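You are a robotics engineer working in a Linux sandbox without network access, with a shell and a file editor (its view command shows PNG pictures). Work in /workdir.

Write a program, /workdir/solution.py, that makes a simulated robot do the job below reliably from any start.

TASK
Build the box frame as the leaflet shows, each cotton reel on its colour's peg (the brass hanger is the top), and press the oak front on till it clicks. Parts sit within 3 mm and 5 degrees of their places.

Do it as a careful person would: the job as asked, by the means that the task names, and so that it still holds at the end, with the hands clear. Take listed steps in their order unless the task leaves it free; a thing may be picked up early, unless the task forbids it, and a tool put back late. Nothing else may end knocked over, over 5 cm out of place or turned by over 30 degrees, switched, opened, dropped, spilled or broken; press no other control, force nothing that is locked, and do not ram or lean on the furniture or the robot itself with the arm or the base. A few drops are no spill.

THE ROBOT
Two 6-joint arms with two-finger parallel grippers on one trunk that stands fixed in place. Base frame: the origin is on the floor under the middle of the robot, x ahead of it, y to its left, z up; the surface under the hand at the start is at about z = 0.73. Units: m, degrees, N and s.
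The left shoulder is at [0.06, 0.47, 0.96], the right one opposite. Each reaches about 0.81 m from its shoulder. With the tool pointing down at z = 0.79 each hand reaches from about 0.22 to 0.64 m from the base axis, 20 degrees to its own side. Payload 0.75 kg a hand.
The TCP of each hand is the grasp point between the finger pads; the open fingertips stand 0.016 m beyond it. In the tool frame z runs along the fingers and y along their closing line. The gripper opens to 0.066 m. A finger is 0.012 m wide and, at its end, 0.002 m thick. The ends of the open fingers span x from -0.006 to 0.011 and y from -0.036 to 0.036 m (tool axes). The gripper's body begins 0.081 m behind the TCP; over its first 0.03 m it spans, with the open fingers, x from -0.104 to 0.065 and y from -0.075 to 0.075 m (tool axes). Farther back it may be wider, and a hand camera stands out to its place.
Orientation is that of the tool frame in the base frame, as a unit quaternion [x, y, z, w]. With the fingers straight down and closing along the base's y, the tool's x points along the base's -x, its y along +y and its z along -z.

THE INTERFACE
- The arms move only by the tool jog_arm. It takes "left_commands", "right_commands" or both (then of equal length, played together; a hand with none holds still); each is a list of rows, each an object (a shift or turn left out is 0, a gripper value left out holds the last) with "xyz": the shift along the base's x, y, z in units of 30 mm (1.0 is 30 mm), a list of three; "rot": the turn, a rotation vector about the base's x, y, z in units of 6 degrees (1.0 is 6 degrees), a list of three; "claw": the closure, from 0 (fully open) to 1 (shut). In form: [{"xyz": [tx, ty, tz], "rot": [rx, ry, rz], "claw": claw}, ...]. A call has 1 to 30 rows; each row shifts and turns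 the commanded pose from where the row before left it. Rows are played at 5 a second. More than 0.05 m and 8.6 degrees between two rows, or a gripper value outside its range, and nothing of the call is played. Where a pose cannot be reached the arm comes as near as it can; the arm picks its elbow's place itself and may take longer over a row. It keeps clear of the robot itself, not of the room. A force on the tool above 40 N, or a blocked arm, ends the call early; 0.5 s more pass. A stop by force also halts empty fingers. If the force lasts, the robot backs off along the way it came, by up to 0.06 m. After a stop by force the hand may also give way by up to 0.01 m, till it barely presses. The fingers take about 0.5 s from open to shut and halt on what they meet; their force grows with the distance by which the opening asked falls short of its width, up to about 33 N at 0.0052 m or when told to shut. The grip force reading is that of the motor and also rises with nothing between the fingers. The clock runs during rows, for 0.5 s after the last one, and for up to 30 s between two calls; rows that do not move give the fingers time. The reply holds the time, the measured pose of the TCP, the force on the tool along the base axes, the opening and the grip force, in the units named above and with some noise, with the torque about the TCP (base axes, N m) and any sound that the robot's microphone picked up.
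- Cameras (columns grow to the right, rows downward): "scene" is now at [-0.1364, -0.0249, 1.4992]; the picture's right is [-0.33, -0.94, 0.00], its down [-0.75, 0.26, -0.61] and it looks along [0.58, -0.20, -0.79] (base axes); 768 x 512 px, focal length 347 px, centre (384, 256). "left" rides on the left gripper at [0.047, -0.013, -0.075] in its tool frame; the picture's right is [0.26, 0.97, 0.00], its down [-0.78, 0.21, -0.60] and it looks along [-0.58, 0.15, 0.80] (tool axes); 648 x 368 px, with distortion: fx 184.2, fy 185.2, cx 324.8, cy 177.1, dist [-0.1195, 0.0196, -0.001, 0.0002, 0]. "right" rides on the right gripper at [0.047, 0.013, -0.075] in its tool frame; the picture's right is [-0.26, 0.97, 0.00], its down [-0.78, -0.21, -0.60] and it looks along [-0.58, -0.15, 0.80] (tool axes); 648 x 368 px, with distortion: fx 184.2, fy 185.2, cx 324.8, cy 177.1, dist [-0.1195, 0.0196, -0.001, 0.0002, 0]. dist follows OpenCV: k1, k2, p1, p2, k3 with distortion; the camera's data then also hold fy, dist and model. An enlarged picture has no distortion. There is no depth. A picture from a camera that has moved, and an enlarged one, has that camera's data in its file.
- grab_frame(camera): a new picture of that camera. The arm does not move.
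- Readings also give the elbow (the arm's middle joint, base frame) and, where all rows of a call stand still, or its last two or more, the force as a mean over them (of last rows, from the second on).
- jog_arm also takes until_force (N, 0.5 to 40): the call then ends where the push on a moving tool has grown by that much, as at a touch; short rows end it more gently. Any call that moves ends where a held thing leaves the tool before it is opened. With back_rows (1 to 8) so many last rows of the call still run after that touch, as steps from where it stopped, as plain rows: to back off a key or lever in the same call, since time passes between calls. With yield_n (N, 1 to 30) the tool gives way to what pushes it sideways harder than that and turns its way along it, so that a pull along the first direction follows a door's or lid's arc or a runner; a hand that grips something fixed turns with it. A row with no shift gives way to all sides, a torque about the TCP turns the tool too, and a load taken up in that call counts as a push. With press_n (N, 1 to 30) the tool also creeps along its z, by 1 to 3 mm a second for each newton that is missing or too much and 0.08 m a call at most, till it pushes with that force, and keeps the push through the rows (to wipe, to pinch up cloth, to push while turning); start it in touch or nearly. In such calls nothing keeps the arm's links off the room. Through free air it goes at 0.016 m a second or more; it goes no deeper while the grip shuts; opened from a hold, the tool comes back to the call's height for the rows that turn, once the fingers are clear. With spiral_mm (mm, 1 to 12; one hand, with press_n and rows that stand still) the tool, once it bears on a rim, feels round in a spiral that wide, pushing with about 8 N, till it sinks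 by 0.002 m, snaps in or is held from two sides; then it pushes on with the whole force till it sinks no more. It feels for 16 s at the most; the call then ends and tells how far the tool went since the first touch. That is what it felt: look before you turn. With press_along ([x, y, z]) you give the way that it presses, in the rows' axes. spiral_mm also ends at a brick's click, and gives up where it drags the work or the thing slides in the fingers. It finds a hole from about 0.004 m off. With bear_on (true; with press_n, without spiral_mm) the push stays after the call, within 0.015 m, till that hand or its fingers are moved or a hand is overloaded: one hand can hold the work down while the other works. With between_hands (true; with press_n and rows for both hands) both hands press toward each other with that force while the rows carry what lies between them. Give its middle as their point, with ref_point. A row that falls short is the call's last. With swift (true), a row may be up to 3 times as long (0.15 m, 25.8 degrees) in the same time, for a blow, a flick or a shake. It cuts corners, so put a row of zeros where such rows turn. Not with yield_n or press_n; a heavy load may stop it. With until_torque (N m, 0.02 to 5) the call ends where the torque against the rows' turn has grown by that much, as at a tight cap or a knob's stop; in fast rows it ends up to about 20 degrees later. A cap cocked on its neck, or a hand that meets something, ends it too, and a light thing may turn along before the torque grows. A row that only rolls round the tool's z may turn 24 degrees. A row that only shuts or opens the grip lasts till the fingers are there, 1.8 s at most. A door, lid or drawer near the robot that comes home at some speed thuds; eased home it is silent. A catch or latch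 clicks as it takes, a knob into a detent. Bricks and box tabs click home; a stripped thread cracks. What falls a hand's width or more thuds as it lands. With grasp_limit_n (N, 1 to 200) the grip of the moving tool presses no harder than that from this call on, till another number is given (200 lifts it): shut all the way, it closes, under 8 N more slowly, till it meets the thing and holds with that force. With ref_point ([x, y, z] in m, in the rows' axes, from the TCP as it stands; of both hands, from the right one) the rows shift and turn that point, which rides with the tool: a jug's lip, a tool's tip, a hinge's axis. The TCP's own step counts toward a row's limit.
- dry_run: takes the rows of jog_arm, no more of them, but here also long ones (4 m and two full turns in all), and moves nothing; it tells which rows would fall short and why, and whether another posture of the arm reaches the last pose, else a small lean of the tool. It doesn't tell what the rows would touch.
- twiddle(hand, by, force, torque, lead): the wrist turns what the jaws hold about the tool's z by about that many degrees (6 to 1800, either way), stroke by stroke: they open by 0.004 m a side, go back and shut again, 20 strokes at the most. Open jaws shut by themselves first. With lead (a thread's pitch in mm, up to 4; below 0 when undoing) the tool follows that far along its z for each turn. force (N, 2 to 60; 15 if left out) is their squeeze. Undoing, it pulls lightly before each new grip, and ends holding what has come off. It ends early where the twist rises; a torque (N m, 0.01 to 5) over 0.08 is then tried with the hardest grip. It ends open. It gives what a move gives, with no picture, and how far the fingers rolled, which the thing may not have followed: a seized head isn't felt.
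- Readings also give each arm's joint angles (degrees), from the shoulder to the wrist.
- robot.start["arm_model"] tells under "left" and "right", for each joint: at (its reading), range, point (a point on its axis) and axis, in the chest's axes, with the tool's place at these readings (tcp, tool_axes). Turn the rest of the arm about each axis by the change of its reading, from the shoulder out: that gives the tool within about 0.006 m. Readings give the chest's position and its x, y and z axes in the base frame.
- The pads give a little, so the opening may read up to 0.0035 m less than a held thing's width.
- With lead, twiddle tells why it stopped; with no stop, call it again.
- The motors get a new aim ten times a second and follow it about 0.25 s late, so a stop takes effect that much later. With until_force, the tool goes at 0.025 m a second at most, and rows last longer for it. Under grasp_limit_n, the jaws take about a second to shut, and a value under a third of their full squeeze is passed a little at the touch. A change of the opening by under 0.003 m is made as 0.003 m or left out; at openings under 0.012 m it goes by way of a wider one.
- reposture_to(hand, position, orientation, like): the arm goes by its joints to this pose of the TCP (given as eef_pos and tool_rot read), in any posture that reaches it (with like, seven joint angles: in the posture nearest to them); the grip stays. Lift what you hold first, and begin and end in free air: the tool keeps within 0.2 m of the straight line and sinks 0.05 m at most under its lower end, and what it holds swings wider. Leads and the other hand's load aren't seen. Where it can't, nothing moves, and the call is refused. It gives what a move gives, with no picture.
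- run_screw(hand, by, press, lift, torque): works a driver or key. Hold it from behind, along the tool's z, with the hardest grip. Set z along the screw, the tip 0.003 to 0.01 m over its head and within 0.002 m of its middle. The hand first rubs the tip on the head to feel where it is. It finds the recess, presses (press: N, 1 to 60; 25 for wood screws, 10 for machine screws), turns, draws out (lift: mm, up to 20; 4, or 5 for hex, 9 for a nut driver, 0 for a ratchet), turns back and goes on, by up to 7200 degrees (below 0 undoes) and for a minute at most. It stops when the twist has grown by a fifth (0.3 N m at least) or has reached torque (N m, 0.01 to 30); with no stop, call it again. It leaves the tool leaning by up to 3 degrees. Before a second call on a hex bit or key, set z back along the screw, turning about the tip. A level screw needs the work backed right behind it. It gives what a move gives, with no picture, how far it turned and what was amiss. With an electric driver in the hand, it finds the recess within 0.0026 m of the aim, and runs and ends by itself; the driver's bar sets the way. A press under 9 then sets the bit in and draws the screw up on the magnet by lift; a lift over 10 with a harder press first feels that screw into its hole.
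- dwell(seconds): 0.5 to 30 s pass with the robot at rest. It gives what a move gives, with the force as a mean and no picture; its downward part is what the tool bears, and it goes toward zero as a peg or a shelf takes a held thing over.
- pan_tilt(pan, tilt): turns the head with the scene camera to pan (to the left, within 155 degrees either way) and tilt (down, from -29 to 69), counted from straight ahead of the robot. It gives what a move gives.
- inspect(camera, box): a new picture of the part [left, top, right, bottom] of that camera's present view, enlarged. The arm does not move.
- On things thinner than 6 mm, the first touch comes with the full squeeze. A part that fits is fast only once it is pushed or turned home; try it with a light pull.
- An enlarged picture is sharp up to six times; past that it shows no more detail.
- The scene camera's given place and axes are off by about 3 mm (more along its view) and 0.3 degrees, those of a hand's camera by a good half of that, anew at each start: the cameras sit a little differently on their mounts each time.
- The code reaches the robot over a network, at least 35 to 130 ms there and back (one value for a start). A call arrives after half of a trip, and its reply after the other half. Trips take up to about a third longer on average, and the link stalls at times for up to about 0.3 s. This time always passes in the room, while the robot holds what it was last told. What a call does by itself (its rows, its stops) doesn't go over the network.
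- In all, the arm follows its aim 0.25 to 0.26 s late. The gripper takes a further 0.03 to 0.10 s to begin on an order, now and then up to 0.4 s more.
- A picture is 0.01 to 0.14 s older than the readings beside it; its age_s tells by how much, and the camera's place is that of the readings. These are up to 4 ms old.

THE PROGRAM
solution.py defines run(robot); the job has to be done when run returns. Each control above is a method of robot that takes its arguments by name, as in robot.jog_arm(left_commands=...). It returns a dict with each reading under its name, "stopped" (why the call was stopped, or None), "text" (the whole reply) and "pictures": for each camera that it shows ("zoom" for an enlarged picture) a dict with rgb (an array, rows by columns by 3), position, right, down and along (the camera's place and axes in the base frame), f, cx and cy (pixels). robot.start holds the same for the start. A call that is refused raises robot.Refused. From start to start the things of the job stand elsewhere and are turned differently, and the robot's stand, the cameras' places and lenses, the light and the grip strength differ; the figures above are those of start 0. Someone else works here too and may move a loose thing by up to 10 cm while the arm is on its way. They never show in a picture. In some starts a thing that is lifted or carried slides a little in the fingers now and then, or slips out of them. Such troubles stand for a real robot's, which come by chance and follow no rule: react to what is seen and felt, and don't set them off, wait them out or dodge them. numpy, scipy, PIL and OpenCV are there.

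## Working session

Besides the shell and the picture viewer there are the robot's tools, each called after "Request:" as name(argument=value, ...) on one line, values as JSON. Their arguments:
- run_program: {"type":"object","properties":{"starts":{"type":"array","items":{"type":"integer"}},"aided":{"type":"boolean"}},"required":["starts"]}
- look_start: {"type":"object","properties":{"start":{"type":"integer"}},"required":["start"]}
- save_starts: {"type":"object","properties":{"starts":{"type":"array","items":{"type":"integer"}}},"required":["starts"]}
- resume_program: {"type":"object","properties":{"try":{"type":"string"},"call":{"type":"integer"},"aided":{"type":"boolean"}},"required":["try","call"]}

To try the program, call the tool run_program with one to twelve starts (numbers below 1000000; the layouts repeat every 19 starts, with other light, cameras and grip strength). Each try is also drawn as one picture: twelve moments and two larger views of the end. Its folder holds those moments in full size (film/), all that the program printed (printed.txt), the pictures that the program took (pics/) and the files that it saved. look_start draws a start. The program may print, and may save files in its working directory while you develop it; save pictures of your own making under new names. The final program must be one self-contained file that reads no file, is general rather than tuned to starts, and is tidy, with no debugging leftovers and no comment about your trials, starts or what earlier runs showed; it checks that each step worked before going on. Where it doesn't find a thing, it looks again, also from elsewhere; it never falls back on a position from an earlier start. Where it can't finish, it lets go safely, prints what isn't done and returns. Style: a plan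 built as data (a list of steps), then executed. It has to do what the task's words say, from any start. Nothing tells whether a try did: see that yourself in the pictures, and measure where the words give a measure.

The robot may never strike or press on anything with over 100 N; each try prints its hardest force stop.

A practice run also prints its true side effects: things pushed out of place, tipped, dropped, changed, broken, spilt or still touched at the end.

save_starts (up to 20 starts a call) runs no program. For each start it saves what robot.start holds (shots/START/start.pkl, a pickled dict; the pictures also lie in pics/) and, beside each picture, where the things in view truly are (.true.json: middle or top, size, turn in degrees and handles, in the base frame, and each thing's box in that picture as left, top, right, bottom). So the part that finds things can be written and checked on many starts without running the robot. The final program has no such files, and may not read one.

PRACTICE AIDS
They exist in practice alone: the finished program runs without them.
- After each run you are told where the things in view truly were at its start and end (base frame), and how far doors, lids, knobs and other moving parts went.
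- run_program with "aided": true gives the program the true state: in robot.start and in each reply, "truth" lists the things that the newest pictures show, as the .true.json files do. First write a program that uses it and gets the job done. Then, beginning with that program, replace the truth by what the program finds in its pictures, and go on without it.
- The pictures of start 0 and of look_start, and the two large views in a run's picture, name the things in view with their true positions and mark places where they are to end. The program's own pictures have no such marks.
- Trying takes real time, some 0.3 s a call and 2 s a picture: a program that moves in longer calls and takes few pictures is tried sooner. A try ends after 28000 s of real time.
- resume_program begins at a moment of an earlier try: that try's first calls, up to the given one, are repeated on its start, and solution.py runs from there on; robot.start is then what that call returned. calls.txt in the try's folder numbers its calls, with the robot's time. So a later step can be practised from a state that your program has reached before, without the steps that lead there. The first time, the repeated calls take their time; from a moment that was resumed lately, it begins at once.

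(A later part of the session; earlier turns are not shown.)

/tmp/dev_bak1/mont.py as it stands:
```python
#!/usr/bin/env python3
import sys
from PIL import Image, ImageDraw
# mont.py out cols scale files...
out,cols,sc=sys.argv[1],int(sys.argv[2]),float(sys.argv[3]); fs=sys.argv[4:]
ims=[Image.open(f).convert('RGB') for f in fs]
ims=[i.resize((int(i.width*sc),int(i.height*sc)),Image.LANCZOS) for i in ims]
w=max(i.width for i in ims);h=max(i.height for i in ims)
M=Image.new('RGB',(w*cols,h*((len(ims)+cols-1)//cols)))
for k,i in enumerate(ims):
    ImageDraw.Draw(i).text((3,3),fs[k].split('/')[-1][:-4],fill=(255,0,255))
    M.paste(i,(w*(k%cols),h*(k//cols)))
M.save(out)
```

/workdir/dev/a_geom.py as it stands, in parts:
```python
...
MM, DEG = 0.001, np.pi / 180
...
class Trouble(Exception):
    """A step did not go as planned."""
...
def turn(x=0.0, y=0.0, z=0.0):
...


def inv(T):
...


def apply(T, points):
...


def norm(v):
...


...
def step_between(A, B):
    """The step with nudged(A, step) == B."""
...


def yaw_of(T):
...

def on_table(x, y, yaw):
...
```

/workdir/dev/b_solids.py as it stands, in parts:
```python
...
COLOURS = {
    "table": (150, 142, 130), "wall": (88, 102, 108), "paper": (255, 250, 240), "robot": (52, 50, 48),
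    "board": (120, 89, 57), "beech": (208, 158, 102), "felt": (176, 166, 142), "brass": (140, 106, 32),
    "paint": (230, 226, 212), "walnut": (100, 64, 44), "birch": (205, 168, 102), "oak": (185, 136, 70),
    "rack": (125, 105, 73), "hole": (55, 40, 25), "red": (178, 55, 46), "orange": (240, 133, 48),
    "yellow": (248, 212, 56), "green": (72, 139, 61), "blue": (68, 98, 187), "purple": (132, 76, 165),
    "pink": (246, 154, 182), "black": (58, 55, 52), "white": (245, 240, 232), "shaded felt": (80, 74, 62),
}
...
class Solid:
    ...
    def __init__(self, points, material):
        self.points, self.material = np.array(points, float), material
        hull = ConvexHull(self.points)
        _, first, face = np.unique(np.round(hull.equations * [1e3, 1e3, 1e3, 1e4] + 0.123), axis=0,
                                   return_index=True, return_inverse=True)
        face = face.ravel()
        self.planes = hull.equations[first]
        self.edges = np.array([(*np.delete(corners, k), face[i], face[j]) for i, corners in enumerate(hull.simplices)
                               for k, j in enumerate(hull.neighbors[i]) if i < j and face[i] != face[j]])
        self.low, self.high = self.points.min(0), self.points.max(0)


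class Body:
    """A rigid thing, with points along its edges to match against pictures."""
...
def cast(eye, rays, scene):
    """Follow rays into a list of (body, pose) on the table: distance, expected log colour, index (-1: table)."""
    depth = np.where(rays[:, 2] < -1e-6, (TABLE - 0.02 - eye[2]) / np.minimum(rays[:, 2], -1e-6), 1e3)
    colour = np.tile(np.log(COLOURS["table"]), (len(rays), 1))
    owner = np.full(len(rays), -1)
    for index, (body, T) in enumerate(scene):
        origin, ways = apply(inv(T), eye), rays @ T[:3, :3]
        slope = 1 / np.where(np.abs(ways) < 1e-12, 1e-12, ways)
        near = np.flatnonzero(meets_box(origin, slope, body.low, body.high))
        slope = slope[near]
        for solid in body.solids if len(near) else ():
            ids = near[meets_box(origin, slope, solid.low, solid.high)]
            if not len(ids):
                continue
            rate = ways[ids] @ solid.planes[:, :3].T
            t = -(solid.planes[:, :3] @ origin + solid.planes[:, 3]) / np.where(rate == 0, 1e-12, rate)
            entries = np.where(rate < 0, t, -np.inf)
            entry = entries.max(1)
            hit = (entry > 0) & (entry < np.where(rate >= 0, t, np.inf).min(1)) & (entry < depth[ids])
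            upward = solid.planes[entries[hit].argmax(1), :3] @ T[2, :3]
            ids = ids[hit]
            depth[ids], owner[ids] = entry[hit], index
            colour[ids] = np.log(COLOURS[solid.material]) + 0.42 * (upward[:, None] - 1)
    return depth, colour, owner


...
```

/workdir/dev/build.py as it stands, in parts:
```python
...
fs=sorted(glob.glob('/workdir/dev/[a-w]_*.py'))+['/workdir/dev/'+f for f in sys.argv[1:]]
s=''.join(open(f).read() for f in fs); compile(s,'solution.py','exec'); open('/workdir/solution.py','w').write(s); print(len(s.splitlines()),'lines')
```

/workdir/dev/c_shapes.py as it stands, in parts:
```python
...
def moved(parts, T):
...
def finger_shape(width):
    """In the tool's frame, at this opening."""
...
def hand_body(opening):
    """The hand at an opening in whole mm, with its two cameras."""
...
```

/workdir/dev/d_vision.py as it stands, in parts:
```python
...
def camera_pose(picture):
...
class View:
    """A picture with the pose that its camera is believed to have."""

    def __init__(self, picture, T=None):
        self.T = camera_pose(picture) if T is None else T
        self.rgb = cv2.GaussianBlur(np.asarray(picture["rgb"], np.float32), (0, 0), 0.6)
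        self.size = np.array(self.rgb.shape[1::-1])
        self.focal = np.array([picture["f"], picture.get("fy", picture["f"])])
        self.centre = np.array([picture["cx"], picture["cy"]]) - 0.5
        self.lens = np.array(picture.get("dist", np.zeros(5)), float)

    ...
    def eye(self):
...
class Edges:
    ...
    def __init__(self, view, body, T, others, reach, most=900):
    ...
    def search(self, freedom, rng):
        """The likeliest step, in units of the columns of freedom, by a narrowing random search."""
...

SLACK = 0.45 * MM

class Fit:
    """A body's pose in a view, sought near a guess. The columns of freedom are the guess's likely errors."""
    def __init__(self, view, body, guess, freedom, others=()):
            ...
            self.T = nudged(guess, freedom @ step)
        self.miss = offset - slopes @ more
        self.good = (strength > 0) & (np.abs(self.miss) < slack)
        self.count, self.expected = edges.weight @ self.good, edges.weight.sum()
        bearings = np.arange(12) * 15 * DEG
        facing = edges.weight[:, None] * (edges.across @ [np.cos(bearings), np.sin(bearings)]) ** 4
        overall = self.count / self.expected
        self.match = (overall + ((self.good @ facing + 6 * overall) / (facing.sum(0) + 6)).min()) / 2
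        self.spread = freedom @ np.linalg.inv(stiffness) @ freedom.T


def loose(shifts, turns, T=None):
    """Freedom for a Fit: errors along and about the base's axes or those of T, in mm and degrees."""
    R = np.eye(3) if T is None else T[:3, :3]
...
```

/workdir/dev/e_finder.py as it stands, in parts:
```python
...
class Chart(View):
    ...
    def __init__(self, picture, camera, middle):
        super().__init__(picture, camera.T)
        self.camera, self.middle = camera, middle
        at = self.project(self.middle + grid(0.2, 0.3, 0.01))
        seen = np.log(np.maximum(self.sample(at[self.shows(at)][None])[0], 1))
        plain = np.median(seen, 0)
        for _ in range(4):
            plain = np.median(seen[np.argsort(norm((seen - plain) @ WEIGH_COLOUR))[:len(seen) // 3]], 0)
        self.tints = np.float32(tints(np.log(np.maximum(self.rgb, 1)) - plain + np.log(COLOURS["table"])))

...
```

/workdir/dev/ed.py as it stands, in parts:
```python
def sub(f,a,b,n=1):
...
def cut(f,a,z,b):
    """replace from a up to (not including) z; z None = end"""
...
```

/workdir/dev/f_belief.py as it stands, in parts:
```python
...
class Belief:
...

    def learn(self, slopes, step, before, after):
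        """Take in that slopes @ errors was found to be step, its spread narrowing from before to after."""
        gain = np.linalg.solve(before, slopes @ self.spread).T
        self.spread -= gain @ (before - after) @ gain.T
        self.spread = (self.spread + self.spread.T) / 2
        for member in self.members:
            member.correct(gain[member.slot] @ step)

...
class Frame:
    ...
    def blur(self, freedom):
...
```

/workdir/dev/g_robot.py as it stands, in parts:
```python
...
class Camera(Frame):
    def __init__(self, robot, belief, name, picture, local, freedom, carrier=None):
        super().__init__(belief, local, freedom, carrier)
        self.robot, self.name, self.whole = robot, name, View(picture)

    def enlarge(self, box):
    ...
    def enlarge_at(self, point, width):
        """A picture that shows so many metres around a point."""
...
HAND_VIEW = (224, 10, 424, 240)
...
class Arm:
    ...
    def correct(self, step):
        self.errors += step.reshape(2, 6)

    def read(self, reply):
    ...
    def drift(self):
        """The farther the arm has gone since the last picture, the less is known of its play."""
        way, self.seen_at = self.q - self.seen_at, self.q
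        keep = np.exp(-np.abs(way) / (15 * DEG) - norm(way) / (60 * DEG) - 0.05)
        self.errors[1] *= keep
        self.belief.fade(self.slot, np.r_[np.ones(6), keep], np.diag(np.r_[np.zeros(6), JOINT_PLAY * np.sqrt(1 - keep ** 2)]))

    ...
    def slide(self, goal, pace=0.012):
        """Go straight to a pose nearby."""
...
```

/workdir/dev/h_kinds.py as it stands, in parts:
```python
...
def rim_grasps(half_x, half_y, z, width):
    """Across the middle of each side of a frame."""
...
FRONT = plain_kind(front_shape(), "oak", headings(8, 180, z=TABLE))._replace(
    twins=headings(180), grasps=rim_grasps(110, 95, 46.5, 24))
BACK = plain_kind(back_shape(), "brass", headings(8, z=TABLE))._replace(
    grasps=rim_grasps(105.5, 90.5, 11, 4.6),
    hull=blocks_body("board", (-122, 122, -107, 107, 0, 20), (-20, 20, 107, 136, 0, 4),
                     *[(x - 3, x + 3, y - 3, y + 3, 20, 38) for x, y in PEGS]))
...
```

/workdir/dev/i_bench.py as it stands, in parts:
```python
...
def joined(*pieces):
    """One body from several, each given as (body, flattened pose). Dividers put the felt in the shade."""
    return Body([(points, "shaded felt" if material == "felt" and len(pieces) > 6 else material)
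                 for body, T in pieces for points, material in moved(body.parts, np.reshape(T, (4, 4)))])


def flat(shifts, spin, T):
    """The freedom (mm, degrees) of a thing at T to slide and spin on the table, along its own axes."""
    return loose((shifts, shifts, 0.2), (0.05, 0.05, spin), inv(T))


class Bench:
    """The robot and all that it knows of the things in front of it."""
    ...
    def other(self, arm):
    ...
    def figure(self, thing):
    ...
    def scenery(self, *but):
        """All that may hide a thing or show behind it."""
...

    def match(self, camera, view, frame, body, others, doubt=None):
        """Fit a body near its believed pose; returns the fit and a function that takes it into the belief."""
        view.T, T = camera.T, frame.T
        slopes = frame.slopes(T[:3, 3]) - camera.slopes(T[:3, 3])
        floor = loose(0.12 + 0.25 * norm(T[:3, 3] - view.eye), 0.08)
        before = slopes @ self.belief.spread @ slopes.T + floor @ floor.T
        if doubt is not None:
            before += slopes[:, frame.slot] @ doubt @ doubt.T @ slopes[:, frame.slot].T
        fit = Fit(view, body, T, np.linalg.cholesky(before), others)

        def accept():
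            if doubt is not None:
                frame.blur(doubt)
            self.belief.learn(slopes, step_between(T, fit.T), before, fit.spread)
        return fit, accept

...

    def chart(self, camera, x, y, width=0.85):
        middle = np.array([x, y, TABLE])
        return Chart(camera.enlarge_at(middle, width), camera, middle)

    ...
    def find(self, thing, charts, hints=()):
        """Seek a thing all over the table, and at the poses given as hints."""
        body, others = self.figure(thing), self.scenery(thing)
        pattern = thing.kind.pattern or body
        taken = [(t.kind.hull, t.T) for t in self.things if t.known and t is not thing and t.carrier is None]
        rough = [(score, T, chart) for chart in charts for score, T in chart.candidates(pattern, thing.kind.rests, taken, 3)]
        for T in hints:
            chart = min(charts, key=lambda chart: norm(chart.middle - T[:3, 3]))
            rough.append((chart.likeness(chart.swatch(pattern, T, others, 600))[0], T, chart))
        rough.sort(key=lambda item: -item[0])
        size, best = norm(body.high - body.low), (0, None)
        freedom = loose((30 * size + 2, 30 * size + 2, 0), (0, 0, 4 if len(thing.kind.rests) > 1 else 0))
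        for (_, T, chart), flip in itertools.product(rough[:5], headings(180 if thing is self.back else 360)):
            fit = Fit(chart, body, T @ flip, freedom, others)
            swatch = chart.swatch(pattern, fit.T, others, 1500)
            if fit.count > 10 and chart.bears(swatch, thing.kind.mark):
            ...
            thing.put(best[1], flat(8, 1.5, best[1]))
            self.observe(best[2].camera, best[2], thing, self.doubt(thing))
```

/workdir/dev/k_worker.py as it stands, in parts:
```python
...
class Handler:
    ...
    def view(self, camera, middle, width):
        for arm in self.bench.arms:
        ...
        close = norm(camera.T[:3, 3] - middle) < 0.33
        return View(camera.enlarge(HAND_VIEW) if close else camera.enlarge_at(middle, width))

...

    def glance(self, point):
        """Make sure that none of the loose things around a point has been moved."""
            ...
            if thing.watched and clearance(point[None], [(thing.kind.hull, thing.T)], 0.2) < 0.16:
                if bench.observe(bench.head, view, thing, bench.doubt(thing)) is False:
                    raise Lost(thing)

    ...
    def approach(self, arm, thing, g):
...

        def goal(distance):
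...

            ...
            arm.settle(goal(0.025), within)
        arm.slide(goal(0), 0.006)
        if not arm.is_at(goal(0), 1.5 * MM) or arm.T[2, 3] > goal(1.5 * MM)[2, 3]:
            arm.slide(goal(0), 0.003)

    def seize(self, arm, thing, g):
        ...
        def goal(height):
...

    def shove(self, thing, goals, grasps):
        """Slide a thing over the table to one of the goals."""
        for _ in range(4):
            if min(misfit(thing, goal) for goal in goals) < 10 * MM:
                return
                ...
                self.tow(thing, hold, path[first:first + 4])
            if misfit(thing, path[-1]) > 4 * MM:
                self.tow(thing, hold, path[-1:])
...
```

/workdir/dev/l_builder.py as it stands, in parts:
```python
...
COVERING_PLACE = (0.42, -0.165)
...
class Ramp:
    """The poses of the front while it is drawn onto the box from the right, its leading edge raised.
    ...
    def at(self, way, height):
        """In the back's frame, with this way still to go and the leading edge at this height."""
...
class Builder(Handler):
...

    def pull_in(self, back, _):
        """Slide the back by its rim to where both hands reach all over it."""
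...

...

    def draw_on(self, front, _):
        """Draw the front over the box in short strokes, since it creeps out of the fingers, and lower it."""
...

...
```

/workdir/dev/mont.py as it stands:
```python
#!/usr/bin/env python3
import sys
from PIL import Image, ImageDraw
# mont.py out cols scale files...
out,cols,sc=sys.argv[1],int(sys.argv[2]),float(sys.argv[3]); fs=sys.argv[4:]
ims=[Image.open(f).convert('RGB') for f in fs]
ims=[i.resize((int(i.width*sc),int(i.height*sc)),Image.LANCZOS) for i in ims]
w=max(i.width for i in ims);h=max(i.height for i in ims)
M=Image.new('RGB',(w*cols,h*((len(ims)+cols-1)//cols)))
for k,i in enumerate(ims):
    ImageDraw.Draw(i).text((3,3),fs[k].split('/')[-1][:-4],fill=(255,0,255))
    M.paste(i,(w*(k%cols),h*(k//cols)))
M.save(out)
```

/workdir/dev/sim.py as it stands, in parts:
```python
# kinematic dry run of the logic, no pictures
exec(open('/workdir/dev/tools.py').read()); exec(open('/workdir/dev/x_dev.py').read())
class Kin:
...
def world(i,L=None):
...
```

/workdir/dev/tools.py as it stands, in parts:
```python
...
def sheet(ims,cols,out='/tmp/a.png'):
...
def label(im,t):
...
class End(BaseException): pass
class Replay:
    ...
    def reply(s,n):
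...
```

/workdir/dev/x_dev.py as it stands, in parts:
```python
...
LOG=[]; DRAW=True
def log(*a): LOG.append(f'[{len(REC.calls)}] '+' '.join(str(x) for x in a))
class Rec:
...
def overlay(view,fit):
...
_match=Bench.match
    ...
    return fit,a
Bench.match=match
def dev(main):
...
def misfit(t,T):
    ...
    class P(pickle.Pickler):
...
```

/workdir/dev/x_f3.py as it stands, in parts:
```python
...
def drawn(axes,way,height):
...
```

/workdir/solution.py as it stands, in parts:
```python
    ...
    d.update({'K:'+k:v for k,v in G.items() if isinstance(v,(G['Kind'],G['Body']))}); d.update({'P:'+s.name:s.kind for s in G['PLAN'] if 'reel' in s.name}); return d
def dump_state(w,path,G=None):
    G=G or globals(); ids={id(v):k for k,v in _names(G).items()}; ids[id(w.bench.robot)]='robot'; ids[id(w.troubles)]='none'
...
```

```bash
cd /workdir/dev; rm -rf /tmp/dev_bak2; cp -r /workdir/dev /tmp/dev_bak2; cat > /tmp/e1.py <<'EOF'
exec(open('/workdir/dev/ed.py').read())
sub('f_belief.py','''    def learn(self''','''    def snapshot(self):
        """A function that brings back the belief as it is now."""
        spread, states = self.spread.copy(), [dict(vars(member)) for member in self.members]

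        def restore():
            self.spread = spread.copy()
            for member, state in zip(self.members, states):
                vars(member).update(state)
        return restore

    def learn(self''')
sub('g_robot.py','self.errors += step.reshape(2, 6)','self.errors = self.errors + step.reshape(2, 6)')
sub('g_robot.py','(60 * DEG) - 0.05)','(60 * DEG) - min(0.05, norm(way) / (10 * DEG)))')
sub('g_robot.py','robot, name, View(picture)','robot, name, View(picture, self)')
sub('d_vision.py','''    def __init__(self, picture, T=None):
        self.T = camera_pose(picture) if T is None else T
''','''    def __init__(self, picture, camera):
        self.camera, self.T = camera, camera.T
''')
sub('e_finder.py','''        super().__init__(picture, camera.T)
        self.camera, self.middle = camera, middle
''','''        super().__init__(picture, camera)
        self.middle = middle
''')
sub('b_solids.py',' "shaded felt": (80, 74, 62),','')
sub('b_solids.py','self.points, self.material = np.array(points, float), material','self.points, self.material, self.colour = np.array(points, float), material, np.log(COLOURS[material])')
sub('b_solids.py','np.log(COLOURS[solid.material])','solid.colour')
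cut('i_bench.py','    """One body from several','\n\ndef flat','''    """One body from several, each given as (body, flattened pose). Each strip puts the felt deeper in the shade."""
    whole = Body([part for body, T in pieces for part in moved(body.parts, np.reshape(T, (4, 4)))])
    for solid in whole.solids:
        if solid.material == "felt":
            solid.colour -= 0.1 * len(pieces[1:])
    return whole
''')
cut('i_bench.py','    def match(self','    def chart(','''    def match(self, view, frame, body, others, least):
        """Fit a body near its believed pose, and learn from that if it matches at least so well."""
        view.T, T = view.camera.T, frame.T
        slopes = frame.slopes(T[:3, 3]) - view.camera.slopes(T[:3, 3])
        floor = loose(0.12 + 0.25 * norm(T[:3, 3] - view.eye), 0.08)
        before = slopes @ self.belief.spread @ slopes.T + floor @ floor.T
        fit = Fit(view, body, T, np.linalg.cholesky(before), others)
        if fit.passes(least):
            self.belief.learn(slopes, step_between(T, fit.T), before, fit.spread)
        return fit

    def observe(self, thing, *views):
        """Learn from views of a thing; tells whether it was seen (None: it is hidden).

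        Unless it matches well where it should be, it is also sought farther off, beginning with each view in turn.
        """
        body, doubt, undo = self.figure(thing), self.doubt(thing), self.belief.snapshot()
        readings, weights = [], None
        for lead in (None, *views):
            undo()
            if lead:
                thing.blur(doubt)
            fits = {}
            for view in sorted(views, key=lambda view: view is not lead):
                least = max([FAIR_MATCH] + [0.65 * fit.match for fit in fits.values() if fit.passes()])
                fits[view] = self.match(view, thing, body, self.scenery(thing), least)
            weights = weights or [np.clip(fits[view].expected, 1, 60) for view in views]
            score = np.average([fits[view].match for view in views], weights=weights) - (0.07 if lead else 0)
            readings.append((score, fits.values(), self.belief.snapshot()))
            if score > 0.8:
                break
        _, fits, adopt = max(readings, key=lambda reading: reading[0])
        adopt()
        if any(fit.passes() for fit in fits):
            return True
        return False if any(fit.expected > 20 and fit.match < 0.35 for fit in fits) else None

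    def observe_fingers(self, arm, view):
        hand = hand_body(round(arm.width / MM))
        others = [(Body(hand.parts[2:], 9), arm.T)] + [item for item in self.scenery() if item[0] is not hand]
        self.match(view, self.fingers[arm], Body(finger_shape(arm.width), MM), others, 0.6)

''')
sub('i_bench.py','self.observe(best[2].camera, best[2], thing, self.doubt(thing))','self.observe(thing, best[2])')
sub('d_vision.py','SLACK = 0.45 * MM','SLACK, FAIR_MATCH = 0.45 * MM, 0.42')
sub('d_vision.py','''np.linalg.inv(stiffness) @ freedom.T
''','''np.linalg.inv(stiffness) @ freedom.T

    def passes(self, least=FAIR_MATCH):
        return self.match > least and self.count > 12
''')
cut('k_worker.py','        return View(camera.enlarge','    def glance','''        return View(camera.enlarge(HAND_VIEW) if close else camera.enlarge_at(middle, width), camera)

    def view_of(self, camera, *things):
        corners = np.vstack([apply(thing.T, thing.kind.hull.corners) for thing in things])
        middle = (corners.min(0) + corners.max(0)) / 2
        return self.view(camera, middle, 2 * norm(corners - middle).max() + 0.1)

    def look(self, camera, *things, fingers=False):
        """Take a picture and learn from it; tells for each thing whether it was seen about where it should be."""
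        view = self.view_of(camera, *things)
        if fingers:
            self.bench.observe_fingers(camera.carrier, view)
        return [self.bench.observe(thing, view) for thing in things]

    def look_round(self, arm, *things):
        """The same with three pictures: from the head, the idle hand and the working one."""
        bench = self.bench
        views = [self.view_of(camera, *things) for camera in (bench.head, bench.other(arm).camera, arm.camera)]
        return [bench.observe(thing, *views) for thing in things]

''')
sub('k_worker.py','bench.observe(bench.head, view, thing, bench.doubt(thing))','bench.observe(thing, view)')
sub('k_worker.py','''        arm.slide(goal(0), 0.006)
''','''        arm.slide(goal(0), 0.006)
        if not held and arm.T[2, 3] > goal(5 * MM)[2, 3]:
            raise Trouble(f"something is in the fingers' way at the {thing.name}")
''')
sub('k_worker.py','''def shove(self, thing, goals, grasps):''','''def shove(self, thing, goals, grasps, within=10 * MM):''')
sub('k_worker.py','''for goal in goals) < 10 * MM:''','''for goal in goals) < within:''')
sub('k_worker.py','''if misfit(thing, path[-1]) > 4 * MM:''','''if misfit(thing, path[-1]) > 0.4 * within:''')
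sub('h_kinds.py','''    grasps=rim_grasps(105.5, 90.5, 11, 4.6),
''','')
cut('l_builder.py','    def pull_in','    def draw_on','''    def handles(self, *names):
        """Grasps of the back by parts that are seated on it."""
        return [g._replace(tool=part.local @ g.tool) for part in map(self.bench.named, names)
                for g in part.kind.grasps if g.cost < 1]

    def pull_in(self, back, _):
        """Slide the back by its middle reel to where both hands reach all over it."""
        x, y = back.T[:2, 3]
        if x > 0.44 or not -0.2 < y < 0:
            goals = [on_table(0.41, np.clip(y, -0.16, -0.04) + aside, yaw_of(back.T)) for aside in np.linspace(-0.06, 0.06, 7)]
            self.shove(back, goals, self.handles("blue reel"), 0.025)

    def line_up(self, front, _):
        """Slide the front, then the box, until they lie side by side where the right hand works best."""
        back = self.bench.back
        ramp, place = Ramp(back), on_table(*COVERING_PLACE, yaw_of(back.T))
        self.shove(front, [place @ ramp.at(ramp.length + 0.045, 0) @ twin for twin in FRONT.twins], FRONT.grasps)
        self.shove(back, [place], self.handles("left short divider", "right short divider"))

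''')
cut('x_dev.py','def match(self','Bench.match=match','''def match(self,view,frame,body,others,least):
    T=frame.T; fit=_match(self,view,frame,body,others,least)
    log('   fit',view.camera.name,getattr(frame,'name','fingers'),f'{fit.match:.2f} n{fit.count:.0f}',step_between(T,fit.T)*U,'*' if fit.passes(least) else '')
    if DRAW and frame not in view.__dict__.setdefault('drawn',[]): view.drawn.append(frame); overlay(view,fit)
    return fit
_observe=Bench.observe
def observe(self,thing,*views):
    L=thing.local; k=len(LOG); r=_observe(self,thing,*views); n=len(views); ls=LOG[k:]; del LOG[k:]
    short=lambda l:(lambda w:w[2][0]+[x for x in w if x[:2] in('0.','1.')][0][1:]+[x for x in w if x[0]=='n' and x[1:].isdigit()][0]+('' if w[-1]=='*' else '-'))(l.split())
    log('  obs',thing.name,r,'|'.join(' '.join(short(l) for l in ls[i:i+n]) for i in range(0,len(ls),n)),step_between(np.eye(4),inv(L)@thing.local)*U)
    return r
Bench.observe=observe
''')
EOF
python /tmp/e1.py; python build.py x_dev.py x_main.py; cat sim.py; cat /tmp/t.py; ls layouts | head -3
```

```text
1956 lines
# kinematic dry run of the logic, no pictures
exec(open('/workdir/dev/tools.py').read()); exec(open('/workdir/dev/x_dev.py').read())
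class Kin:
    Refused=Exception
    def __init__(s,i):
        s.start=pickle.load(open(f'/workdir/shots/{i}/start.pkl','rb')); s.T={h:forward(h,read_joints(h,s.start)) for h in SHOULDER}; s.w={h:0.066 for h in SHOULDER}; s.held=0; s.t=0
    def rep(s):
        r=dict(stopped=None,text='',pictures={},t=s.t)
        for h,T in s.T.items():
            q=inverse(h,T); assert q is not None,'reach'
            r.update({h+'_eef_pos':T[:3,3],h+'_tool_rot':Rotation.from_matrix(T[:3,:3]).as_quat(),h+'_joint angles':np.insert(q/DEG*JOINT_SIGN[h],2,0),h+'_gripper_width':s.w[h],h+'_force':[0,0,0]})
        return r
    def jog_arm(s,**kw):
        for h in SHOULDER:
            rows=kw.get(h+'_commands',[]); assert len(rows)<=30; s.t+=len(rows)*.2+.35
            for row in rows:
                d=np.r_[np.array(row['xyz'])*.03,np.array(row['rot'])*6*DEG]; assert norm(d[:3])<.05 and norm(d[3:])<8.6*DEG,d*U
                s.T[h]=nudged(s.T[h],d)
                if 'claw' in row: s.w[h]=0.066*(1-row['claw']) or s.held
        return s.rep()
def layout(i):
    f=f'/workdir/dev/layouts/{i}.pkl'
    if not os.path.exists(f):
        os.makedirs(os.path.dirname(f),exist_ok=True); R=Kin(i); b=Bench(R); p=R.start['pictures']['scene']; tr=truth(i)
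        out={'back':truth_box(tr[0]),'rack':truth_rack(tr)}; out.update({t['name'].replace('cotton ',''):shift(*t['centre']) for t in tr[9:]})
        ch=[Chart(p,None,[0.47,y,TABLE]) for y in (-.48,-.12)]; b.find_wall(ch[0]); out['wall']=b.wall.T; taken=[(BACK.hull,out['back']),(RACK.hull,out['rack'])]
        for n,K,cs in (('oak front',FRONT,ch),('leaflet',LEAFLET,[Chart(p,None,[0.85,y,TABLE]) for y in (-.3,.06)]),('black reel',reel_kind('black'),ch),('white reel',reel_kind('white'),ch)):
            c=[x for c in cs for x in c.candidates(K.pattern or K.body,K.rests,taken,2) if 'reel' not in n or x[1][0,3]<.5 and x[1][1,3]<-.25]; out[n]=max(c,key=lambda x:x[0])[1]
        pickle.dump(out,open(f,'wb'))
    return pickle.load(open(f,'rb'))
def world(i,L=None):
    global REC
    R=Kin(i); REC=Rec(R); w=Builder(REC,PLAN); b=w.bench; L=L or layout(i); LOG.clear(); parts=w.parts; w.troubles=()
    if i in (1,10,16): L['leaflet']=shift({1:.75,10:.7,16:.66}[i],-.1,TABLE)
    if i==7: L['wall']=shift(0,-.7,TABLE)
    for t,y in zip(parts[9:17],RACK_SLOTS): t.put(shift(0,y*MM,6*MM+t.kind.body.high[2]),loose(1,1),b.rack)
    for t in b.things:
        if t.name in L: t.put(L[t.name],loose(1,1))
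    w.look=lambda cam,*ts,**k:[True]*len(ts); w.glance=lambda *a:0; co=w.seize
    def seize(arm,t,g): R.held=g.width; co(arm,t,g)
    w.seize=seize
    return w,b,parts
exec(open('/workdir/dev/sim.py').read())
lead=lambda q,l:0*q
QUICK=os.environ.get('Q')
for i in map(int,sys.argv[1:]):
    w,b,parts=world(i); t0=time.time(); w.rest(*b.arms); slow=[]
    try:
        for s in PLAN[1:]:
            t1=time.time()
            if QUICK and s.action is Builder.fit: b.named(s.name).put(s.seat,loose(1,1),b.back); continue
            if s.action is Builder.press: b.clicked=True
            w.carry_out(s)
            if time.time()-t1>5: slow.append((s.action.__name__,s.name,round(time.time()-t1)))
    except Trouble as e: print('TROUBLE',s.action.__name__,s.name,e)
    print(i,len(REC.calls),round(REC.r.t),round(time.time()-t0),slow); 
    if len(sys.argv)<3 or QUICK: print('\n'.join(l for l in LOG if 'PLAN' in l or 'HAUL' in l))
0.pkl
1.pkl
10.pkl
```

```bash
cd /workdir/dev; cat >> tools.py <<'EOF'
def is_grip(c): 
    rows=[v for k,v in c[1].items() if k.endswith('_commands')]
    return c[0]=='jog_arm' and 'claw' in rows[0][0] and len(rows[0])==3 and all(np.abs(r['xyz']).max()<1e-9 for r in rows[0])
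class Loose(Replay):
    def __getattr__(s,name):
        def f(**kw):
            sync=lambda c:c[0]!='jog_arm' or is_grip(c)
            k=s.k
            while k<s.stop and not sync(s.calls[k]): k+=1
            if not sync((name,kw)):
                s.k=k; r=s.calls[max(j for j in range(k) if 'left_eef_pos' in s.calls[j][2])][2]; return dict(r,pictures={})
            if k>=s.stop or s.calls[k][0]!=name or s.calls[k][1].get('camera')!=kw.get('camera'): raise End(f'call {k+1} {name} {kw.get("camera")}')
            s.k=k+1; return s.reply(s.k)
        return f
def rerun(d,first=0,stop=None,src='/workdir/solution.py'):
    R=Loose(d,stop); G={'__name__':'sol'}; exec(compile(open(src).read(),src,'exec'),G); out='/tmp/rp/'+d; os.makedirs(out,exist_ok=True); os.chdir(out)
    G['log']=lambda *a:G['LOG'].append(f'[{R.k}] '+' '.join(str(x) for x in a)); G['dump_state']=lambda *a:0; G['DRAW']=False
    return R,G
EOF
cat > /tmp/rr.py <<'EOF'
exec(open('/workdir/dev/tools.py').read())
R,G=rerun(sys.argv[1])
try: G['run'](R)
except End as e: print('END',e)
EOF
cd /workdir; (time OMP_NUM_THREADS=1 python /tmp/rr.py 030_start53 > /tmp/r53.txt 2>&1 &  OMP_NUM_THREADS=1 python /tmp/rr.py 030_start46 > /tmp/r46.txt 2>&1; wait); cat /tmp/r53.txt /tmp/r46.txt
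```

```text
calls 312 real 80 cpu 75
END call 297 inspect left
31 TROUBLE step 2 Lost the oak front is not where it was fit fetch take seize approach glance
361 TROUBLE step 11 Lost the back is not where it was pull_in shove seize
calls 361 real 110 cpu 106
END call 324 jog_arm None
real	1m21.461s
user	1m14.695s
sys	0m0.908s
```

```bash
cd /workdir; cat > /tmp/rr.py <<'EOF'
exec(open('/workdir/dev/tools.py').read())
import re
d=sys.argv[1]; R,G=rerun(d)
if len(sys.argv)>2:
    n=int(re.search(r'\[(\d+)\] STEP %s '%sys.argv[2],open(R.d+'/log.txt').read())[1]); R.k=n; G['RESUME']=f'{R.d}/state/{n}.pkl'
try: G['run'](R)
except End as e: print('END',e)
EOF
export OMP_NUM_THREADS=1; for p in "53 46" "39 66"; do for s in $p; do python /tmp/rr.py 030_start$s 12 > /tmp/r$s.txt 2>&1 & done; wait; done; cat /tmp/r{53,46,39,66}.txt; grep -h "MISFIT confirm" /tmp/rp/030_start{53,46}/log.txt | sed 's/  */ /g'
```

```text
262 TROUBLE step 17 Trouble the lower long divider sits badly fit confirm
calls 264 real 81 cpu 77
END call 585 jog_arm None
calls 120 real 42 cpu 41
END call 450 inspect scene
calls 128 real 34 cpu 33
END call 451 inspect scene
calls 224 real 76 cpu 74
END call 551 inspect scene
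[375] MISFIT confirm top lining 0.7 [ 0.1 0.3 0.1 -0.2 -0. -0.2]
[400] MISFIT confirm bottom lining 0.5 [ 0.3 0.3 0. -0.2 0. 0. ]
[443] MISFIT confirm left lining 1.0 [-0.5 0.6 0. -0.1 -0.2 0.1]
[489] MISFIT confirm right lining 0.7 [ 0.5 -0.2 -0.3 0.1 -0. 0. ]
[521] MISFIT confirm upper long divider 0.7 [ 0.3 0.3 -0.3 0.1 -0.1 0.2]
[580] MISFIT confirm lower long divider 6.1 [-0.3 -3.3 -0.2 0.5 -0.1 -1.4]
[360] MISFIT confirm top lining 0.6 [-0.1 0.4 0.1 -0.1 0.1 -0.1]
[391] MISFIT confirm bottom lining 1.0 [ 0.2 0.7 0.3 -0.4 0.1 0. ]
[420] MISFIT confirm left lining 0.5 [ 0.4 -0.1 0. -0.1 -0.1 -0. ]
[449] MISFIT confirm right lining 0.5 [ 0.1 -0.5 0.1 0. 0. -0. ]
```

```bash
cd /workdir; cat > /tmp/lg.sh <<'EOF'
#!/bin/bash
f=/workdir/runs/$1/log.txt; [ -f $1/log.txt ] && f=$1/log.txt
awk -F'[][]' -v a=$2 -v b=$3 '$2>=a && $2<=b' $f | sed 's/  */ /g; s/\[ /[/g; s/\([ [-]\)0\./\1./g; s/-\. /. /g' | grep -v "${4:-fingers}" | cut -c1-190
EOF
/tmp/lg.sh /tmp/rp/030_start53 521 581 "fingers\|settled"
```

```text
[521] obs back True s.92n458 r.82n311 l.81n267 [. -.1 . . . . ]
[521] obs upper long divider True s.89n133 r.49n44- l.59n53|s.88n131 r.48n44- l.71n59|r.48n55 s.88n130 l.74n53|l.73n54 s.88n131 r.50n44- [.4 .3 -.3 .1 -.1 .2]
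[521] MISFIT confirm upper long divider .7 [.3 .3 -.3 .1 -.1 .2]
[521] STEP 17 fit lower long divider
[521] PLAN lower long divider left c0.0 tip[15. . 4.] lean20 cam180 | None | left c0.3 tip[15. . 4.] lean20 cam180
[523] obs rack True s.83n493 [. . . . . .]
[524] obs rack True l.77n402|l.76n398 [. . . . . .]
[524] obs lower long divider True l.97n139 [-.1 .5 . 2. . . ]
[526] obs rack True l.74n336|l.74n338 [. . . . . .]
[526] obs lower long divider True l.49n58|l.48n57 [-.1 . . . . . ]
[530] grip left .0 .0038
[535] obs back True s.92n419 r.77n311 l.77n240 [. . . . . .]
[535] obs lower long divider True s.91n109 r.93n111 l.38n26-|s.91n109 r.93n110 l.38n26-|r.99n246 s.89n109 l.40n28-|l.80n67 s.29n38- r.46n59- [.4 . .4 -.8 .1 .1]
[540] obs back True s.93n407 r.78n314 l.78n236 [. . . . . .]
[540] obs lower long divider True s.90n111 r.59n50 l.72n51|s.91n111 r.59n48 l.73n52|r.66n58 s.91n112 l.74n53|l.78n57 s.88n109 r.61n51 [. -.1 .1 . . . ]
[549] LOWER 38.1 [-.8 1.7 38.1 -4.7 -5.6 .1] [.6, -1.2, 4.6]
[552] obs back True s.81n369 r.71n298 l.64n192|s.81n370 r.71n298 l.64n192|r.71n297 s.80n371 l.65n192|l.69n206 s.79n367 r.71n298 [-.1 -.1 -.2 -.1 . .1]
[552] obs lower long divider True s.89n106 r.79n67 l.61n45|s.92n106 r.79n67 l.61n45|r.82n68 s.89n105 l.61n45|l.61n46 s.92n106 r.82n69 [.1 .1 -.9 .2 -1.1 -.1]
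[560] LOWER 34.3 [-1.7 2.1 34.3 -4.2 -5.9 .4] [2.8, -5.0, 4.3]
[563] obs back True s.82n375 r.71n297 l.66n191|s.83n376 r.71n296 l.66n191|r.71n296 s.82n375 l.66n192|l.67n199 s.82n374 r.71n297 [. -.2 . . . . ]
[563] obs lower long divider True s.88n111 r.65n55 l.70n51|s.88n111 r.68n57 l.67n49|r.65n55 s.88n111 l.71n52|l.68n51 s.88n111 r.68n58 [. . -.3 -.1 -.7 . ]
[575] LOWER 1.4 [1.4 -.8 1.4 -1. -5.9 -.2] [-11.9, 16.7, 10.7]
[576] grip left 15.8 .0158
[580] obs back True s.79n388 r.69n299 l.61n215|s.78n387 r.69n299 l.60n214|r.69n299 s.78n391 l.61n215|l.70n237 s.79n388 r.68n297 [. -.1 .1 . . . ]
[580] obs lower long divider True s.83n125 r.73n179 l.72n93|s.80n119 r.73n177 l.74n93|r.73n177 s.80n102 l.74n93|l.77n251 s.80n102 r.76n85 [-.4 -3.5 -.2 .5 -.1 -1.5]
[580] MISFIT confirm lower long divider 6.1 [-.3 -3.3 -.2 .5 -.1 -1.4]
[580] TROUBLE step 17 Trouble the lower long divider sits badly fit confirm
[581] grip left 25.8 .0258
```

```bash
cd /workdir; /tmp/lg.sh /tmp/rp/030_start66 535 581 "fingers"; echo; /tmp/lg.sh 030_start66 544 556 "fingers\|fit"; Q=1 python /tmp/t.py $(seq 0 18) 2>&1 | grep -v "oak front" | sed 's/  */ /g' | cut -c1-120
```

```text
[540] settled [-1.7 -2.5 3.3 1. 3.6 . ]
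[540] LOWER 39.3 [-1.8 -2.5 39.3 1. 3.6 . ] [3.3, -9.8, 4.8]
[540] settled [-1.7 -2.5 2.3 1. 3.6 . ]
[543] obs back True s.92n347 r.83n311 l.78n273 [.1 .1 .1 . . . ]
[543] obs lower long divider True s.63n8- r.65n93 l.51n32|s.47n6- r.75n106 l.55n35|r.75n106 s.55n6- l.55n35|l.64n40 s.20n2- r.70n98 [-1.7 . -4.9 -.1 6.1 .1]
[550] settled [.2 -.5 -33.2 .5 1.4 .5]
[550] LOWER 2.8 [.2 -.4 2.8 .5 1.4 .5] [.4, -2.5, 6.0]
[550] settled [.2 -.5 -34.2 .5 1.4 .5]

[545] settled [.3 . 1.2 -.1 . . ]
[550] LOWER .2 [1.5 .4 .2 -.3 -.2 . ] [.4, -2.5, 6.0]
[551] grip left 13.8 .0138
[555] MISFIT confirm lower long divider 2.3 [.7 -.1 -1.7 -.5 -.2 .3]
[555] PLAN left short divider left c1.0 tip[-45. . 4.] lean-20 cam180 | None | left c0.5 tip[-45. . 4.] lean-20 cam180
Traceback (most recent call last):
 File "/tmp/t.py", line 11, in <module>
 w.carry_out(s)
 ~~~~~~~~~~~^^^
 File "/workdir/dev/l_builder.py", line 51, in carry_out
 step.action(self, self.bench.named(step.name), step)
 ~~~~~~~~~~~^^^^^^^^^^^^^^^^^^^^^^^^^^^^^^^^^^^^^^^^^
 File "/workdir/dev/l_builder.py", line 166, in draw_on
 for thing, seen in zip((back, front), self.look_round(arm, back, front)):
 ~~~~~~~~~~~~~~~^^^^^^^^^^^^^^^^^^
 File "/workdir/dev/k_worker.py", line 60, in look_round
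 views = [self.view_of(camera, *things) for camera in (bench.head, bench.other(arm).camera, arm.camera)]
 ~~~~~~~~~~~~^^^^^^^^^^^^^^^^^
 File "/workdir/dev/k_worker.py", line 48, in view_of
 return self.view(camera, middle, 2 * norm(corners - middle).max() + 0.1)
 ~~~~~~~~~^^^^^^^^^^^^^^^^^^^^^^^^^^^^^^^^^^^^^^^^^^^^^^^^^^^^^^^^
 File "/workdir/dev/k_worker.py", line 42, in view
 close = norm(camera.T[:3, 3] - middle) < 0.33
 ^^^^^^^^
AttributeError: 'NoneType' object has no attribute 'T'
```

```bash
cd /workdir; sed -i 's/w.look=lambda cam/w.look=w.look_round=lambda cam/' dev/sim.py; /tmp/lg.sh /tmp/rp/030_start66 515 540 "fingers\|settled"; echo; /tmp/lg.sh 030_start66 528 556 "fingers\|back"; Q=1 python /tmp/t.py $(seq 0 18) 2>&1 | grep -v "oak front" | sed 's/  */ /g' | cut -c1-100 | grep -v "tip.*4[0-9]\.\]\|tip.*3[3-9]\.\]"; python dev/mont.py /tmp/a.png 3 0.6 runs/030_start66/ov/054[1-3].jpg
```

```text
[516] obs rack True l.55n297|l.55n296 [. . . . . .]
[516] obs lower long divider True l.60n80|l.60n79 [. . . . . -.]
[519] grip left .0 .0038
[524] obs back True s.94n377 r.79n290 l.78n272 [-.1 .1 -.1 . . . ]
[524] obs lower long divider True s.46n7- r.94n153 l.57n36-|s.91n12 r.95n153 l.58n36-|r.94n152 s.37n6- l.32n21-|l.62n41 s.62n8- r.90n146 [.2 .7 -3.3 2. 4.2 .4]
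[528] obs back True s.95n367 r.83n310 l.79n272 [-.1 .1 -.1 . . . ]
[528] obs lower long divider True s.79n10- r.90n139 l.34n22-|s.61n6- r.90n146 l.33n22-|r.90n146 s.69n9- l.33n22-|l.71n44 s.35n4- r.89n137 [.8 -.8 .8 -1.5 -.4 -.6]
[540] LOWER 39.3 [-1.8 -2.5 39.3 1. 3.6 . ] [3.3, -9.8, 4.8]

[528] fit left lower long divider .52 n32 [. -.1 -.2 -.1 -.1 . ]
[528] fit left lower long divider wide .63 n37 [1.5 -.2 1.7 -1. -3.9 -.5] *
[534] settled [.2 .1 . . . . ]
[538] LOWER 11.2 [3. -.9 11.2 -.3 -.5 -.2] [-.1, .1, 10.6]
[540] settled [-1.5 -1.7 .5 -.2 -.3 -.5]
[541] fit scene lower long divider .35 n4 [.1 -.9 .9 -.3 .3 . ]
[541] fit scene lower long divider wide .84 n9 [-.2 -2.7 .7 -3.6 .9 -1.2]
[542] fit right lower long divider .27 n45 [-1.5 .5 -2.1 .3 .4 .1]
[542] fit right lower long divider wide .75 n107 [-3.9 1.5 -7.9 2.4 10.9 .9] *
[543] fit left lower long divider .51 n32 [. -.5 .2 -1.3 -.4 . ]
[543] fit left lower long divider wide .62 n39 [1.9 -.9 -.4 -2.4 -2.4 -.7] *
[545] settled [.3 . 1.2 -.1 . . ]
[550] LOWER .2 [1.5 .4 .2 -.3 -.2 . ] [.4, -2.5, 6.0]
[551] grip left 13.8 .0138
[553] fit scene lower long divider .56 n9 [-.3 -.3 -.1 .1 -.2 .2]
[553] fit scene lower long divider wide .59 n10 [-.1 -.3 -.1 .6 -.4 .1]
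[554] fit right lower long divider .58 n70 [-.5 .4 .3 . -.1 .2]
[554] fit right lower long divider wide .85 n69 [-.5 -.4 -4.2 . .4 .8] *
[555] fit left lower long divider .57 n38 [.1 .8 -.6 -.2 -.2 -.3]
[555] fit left lower long divider wide .77 n46 [1.2 .3 2.5 -.5 -.6 -.4] *
[555] MISFIT confirm lower long divider 2.3 [.7 -.1 -1.7 -.5 -.2 .3]
[555] STEP 18 fit left short divider
[555] PLAN left short divider left c1.0 tip[-45. . 4.] lean-20 cam180 | None | left c0.5 tip[-45. . 4.] lean-20 cam180
0 80 187 5 []
[17] HAUL back right c0.3 tip[32.5 0. 34. ] lean10 cam-90 6 [ 74.9 -39.3 -0.1 0. -0. 0. ]
1 83 199 5 []
[18] HAUL back right c0.3 tip[-32.5 0. 34. ] lean10 cam90 7 [ -14.7 -114.8 -0. 0. 0. -0. ]
2 87 201 6 []
[9] HAUL back right c0.1 tip[ 0. 0. 31.] lean-8 cam135 5 [-62.8 -40. -0.1 0. 0. -0. ]
[25] HAUL back right c0.3 tip[-32.5 0. 34. ] lean10 cam90 4 [ 10. -51.5 0. 0. 0. 0. ]
3 89 206 6 []
[9] HAUL back right c0.2 tip[ 0. 0. 31.] lean-16 cam-30 6 [-99.4 0. -0. 0. -0. 0. ]
[26] HAUL back right c0.3 tip[32.5 0. 34. ] lean10 cam-90 7 [ 10. -112.6 0. 0. 0. 0. ]
4 88 203 5 []
[9] HAUL back right c0.0 tip[ 0. 0. 31.] lean-0 cam-45 3 [-39.5 0. 0. 0. 0. 0. ]
[25] HAUL back right c0.3 tip[32.5 0. 34. ] lean10 cam-90 6 [ 10. -82.5 0. 0. 0. 0. ]
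5 81 191 5 []
[18] HAUL back right c0.3 tip[32.5 0. 34. ] lean10 cam-90 6 [ -0.9 -95.1 -0.1 -0. -0. -0. ]
6 80 188 5 []
[17] HAUL back right c0.3 tip[32.5 0. 34. ] lean10 cam-90 7 [ -11.5 -101. 0. 0. 0. 0. ]
7 78 182 5 []
[16] HAUL back right c0.3 tip[32.5 0. 34. ] lean10 cam-90 5 [ 48.2 -46.2 0. 0. 0. 0. ]
8 78 197 6 []
[9] HAUL back right c0.1 tip[ 0. 0. 31.] lean-8 cam45 5 [-79.4 0. -0. 0. -0. -0. ]
[26] HAUL back right c0.3 tip[32.5 0. 34. ] lean10 cam90 5 [ 10. -71.3 0. 0. 0. 0. ]
9 82 203 7 []
[9] HAUL back right c0.2 tip[ 0. 0. 31.] lean-16 cam45 6 [-82.3 0. -0.1 -0. 0. -0. ]
[28] HAUL back right c0.3 tip[32.5 0. 34. ] lean10 cam90 7 [ 10. -116.5 0. 0. 0. 0. ]
10 80 188 5 []
[17] HAUL back right c0.3 tip[32.5 0. 34. ] lean10 cam-90 6 [ 17.5 -97.7 0. 0. 0. 0. ]
11 81 202 6 []
[9] HAUL back right c0.0 tip[ 0. 0. 31.] lean-0 cam180 3 [-35. 0. 0. 0. 0. 0.]
[28] HAUL back right c0.3 tip[32.5 0. 34. ] lean10 cam90 7 [ 10. -110.5 0. 0. 0. 0. ]
12 80 198 6 []
[9] HAUL back right c0.1 tip[ 0. 0. 31.] lean-8 cam45 5 [-70.8 -20. -0.1 -0. 0. -0. ]
[26] HAUL back right c0.3 tip[32.5 0. 34. ] lean10 cam90 6 [ 10. -80.6 0. 0. 0. 0. ]
13 79 184 5 []
[17] HAUL back right c0.3 tip[32.5 0. 34. ] lean10 cam-90 3 [ -2. -30.2 -0.1 0. 0. -0. ]
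14 88 205 6 []
[9] HAUL back right c0.0 tip[ 0. 0. 31.] lean-0 cam-0 4 [-54.4 0. 0. 0. 0. 0. ]
[25] HAUL back right c0.3 tip[-32.5 0. 34. ] lean10 cam90 6 [ 10. -88.5 0. 0. 0. 0. ]
15 82 199 5 []
[18] HAUL back right c0.3 tip[32.5 0. 34. ] lean10 cam-90 6 [-10.1 -87.6 -0. 0. 0. -0. ]
16 80 186 5 []
[17] HAUL back right c0.3 tip[32.5 0. 34. ] lean10 cam-90 6 [ 11.3 -81.7 0. 0. 0. 0. ]
17 16 53 1 []
[9] HAUL back right c0.0 tip[ 0. 0. 31.] lean-0 cam-75 4 [-53.9 -20.9 -0.1 0. 0. -0. ]
18 73 183 5 []
[20] HAUL back right c0.3 tip[32.5 0. 34. ] lean10 cam90 7 [ 48.3 -107.5 0. 0. 0. 0. ]
```

View /tmp/a.png

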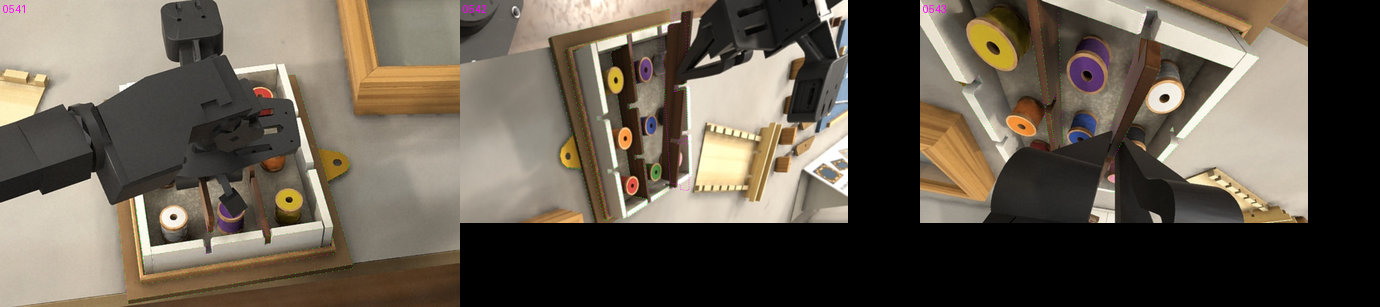

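```bash
cd /workdir; Q=1 python /tmp/t.py 17; cat > /tmp/lay.py <<'EOF'
exec(open('/workdir/dev/sim.py').read())
def plan_view(things,extra=()):
    im=np.full((330,700,3),230,'u1'); P=lambda p:np.int32(np.column_stack([(0.6-p[:,1])*500,(0.85-p[:,0])*500]))
    cv2.line(im,(0,int((.85-.29)*500)),(700,int((.85-.29)*500)),(0,0,0),1)
    for n,K,T in things:
        cv2.polylines(im,[cv2.convexHull(P(apply(T,K.hull.corners)))],True,COLOURS.get(n.split()[0],(0,0,0)) if 'white' not in n else (120,120,120),2)
    return im
if __name__=='__main__':
    ims=[]
    for i in map(int,sys.argv[1:]):
        w,b,parts=world(i); ims.append(label(plan_view([(t.name,t.kind,t.T) for t in b.things if t.known]),i))
    sheet(ims,2)
EOF
python /tmp/lay.py 17 3 9 0
```

```text
TROUBLE line_up oak front there is no room to slide the oak front
17 16 53 1 []
[9] HAUL back right c0.0 tip[ 0.  0. 31.] lean-0 cam-75 4 [-53.9 -20.9  -0.1   0.    0.   -0. ]
```

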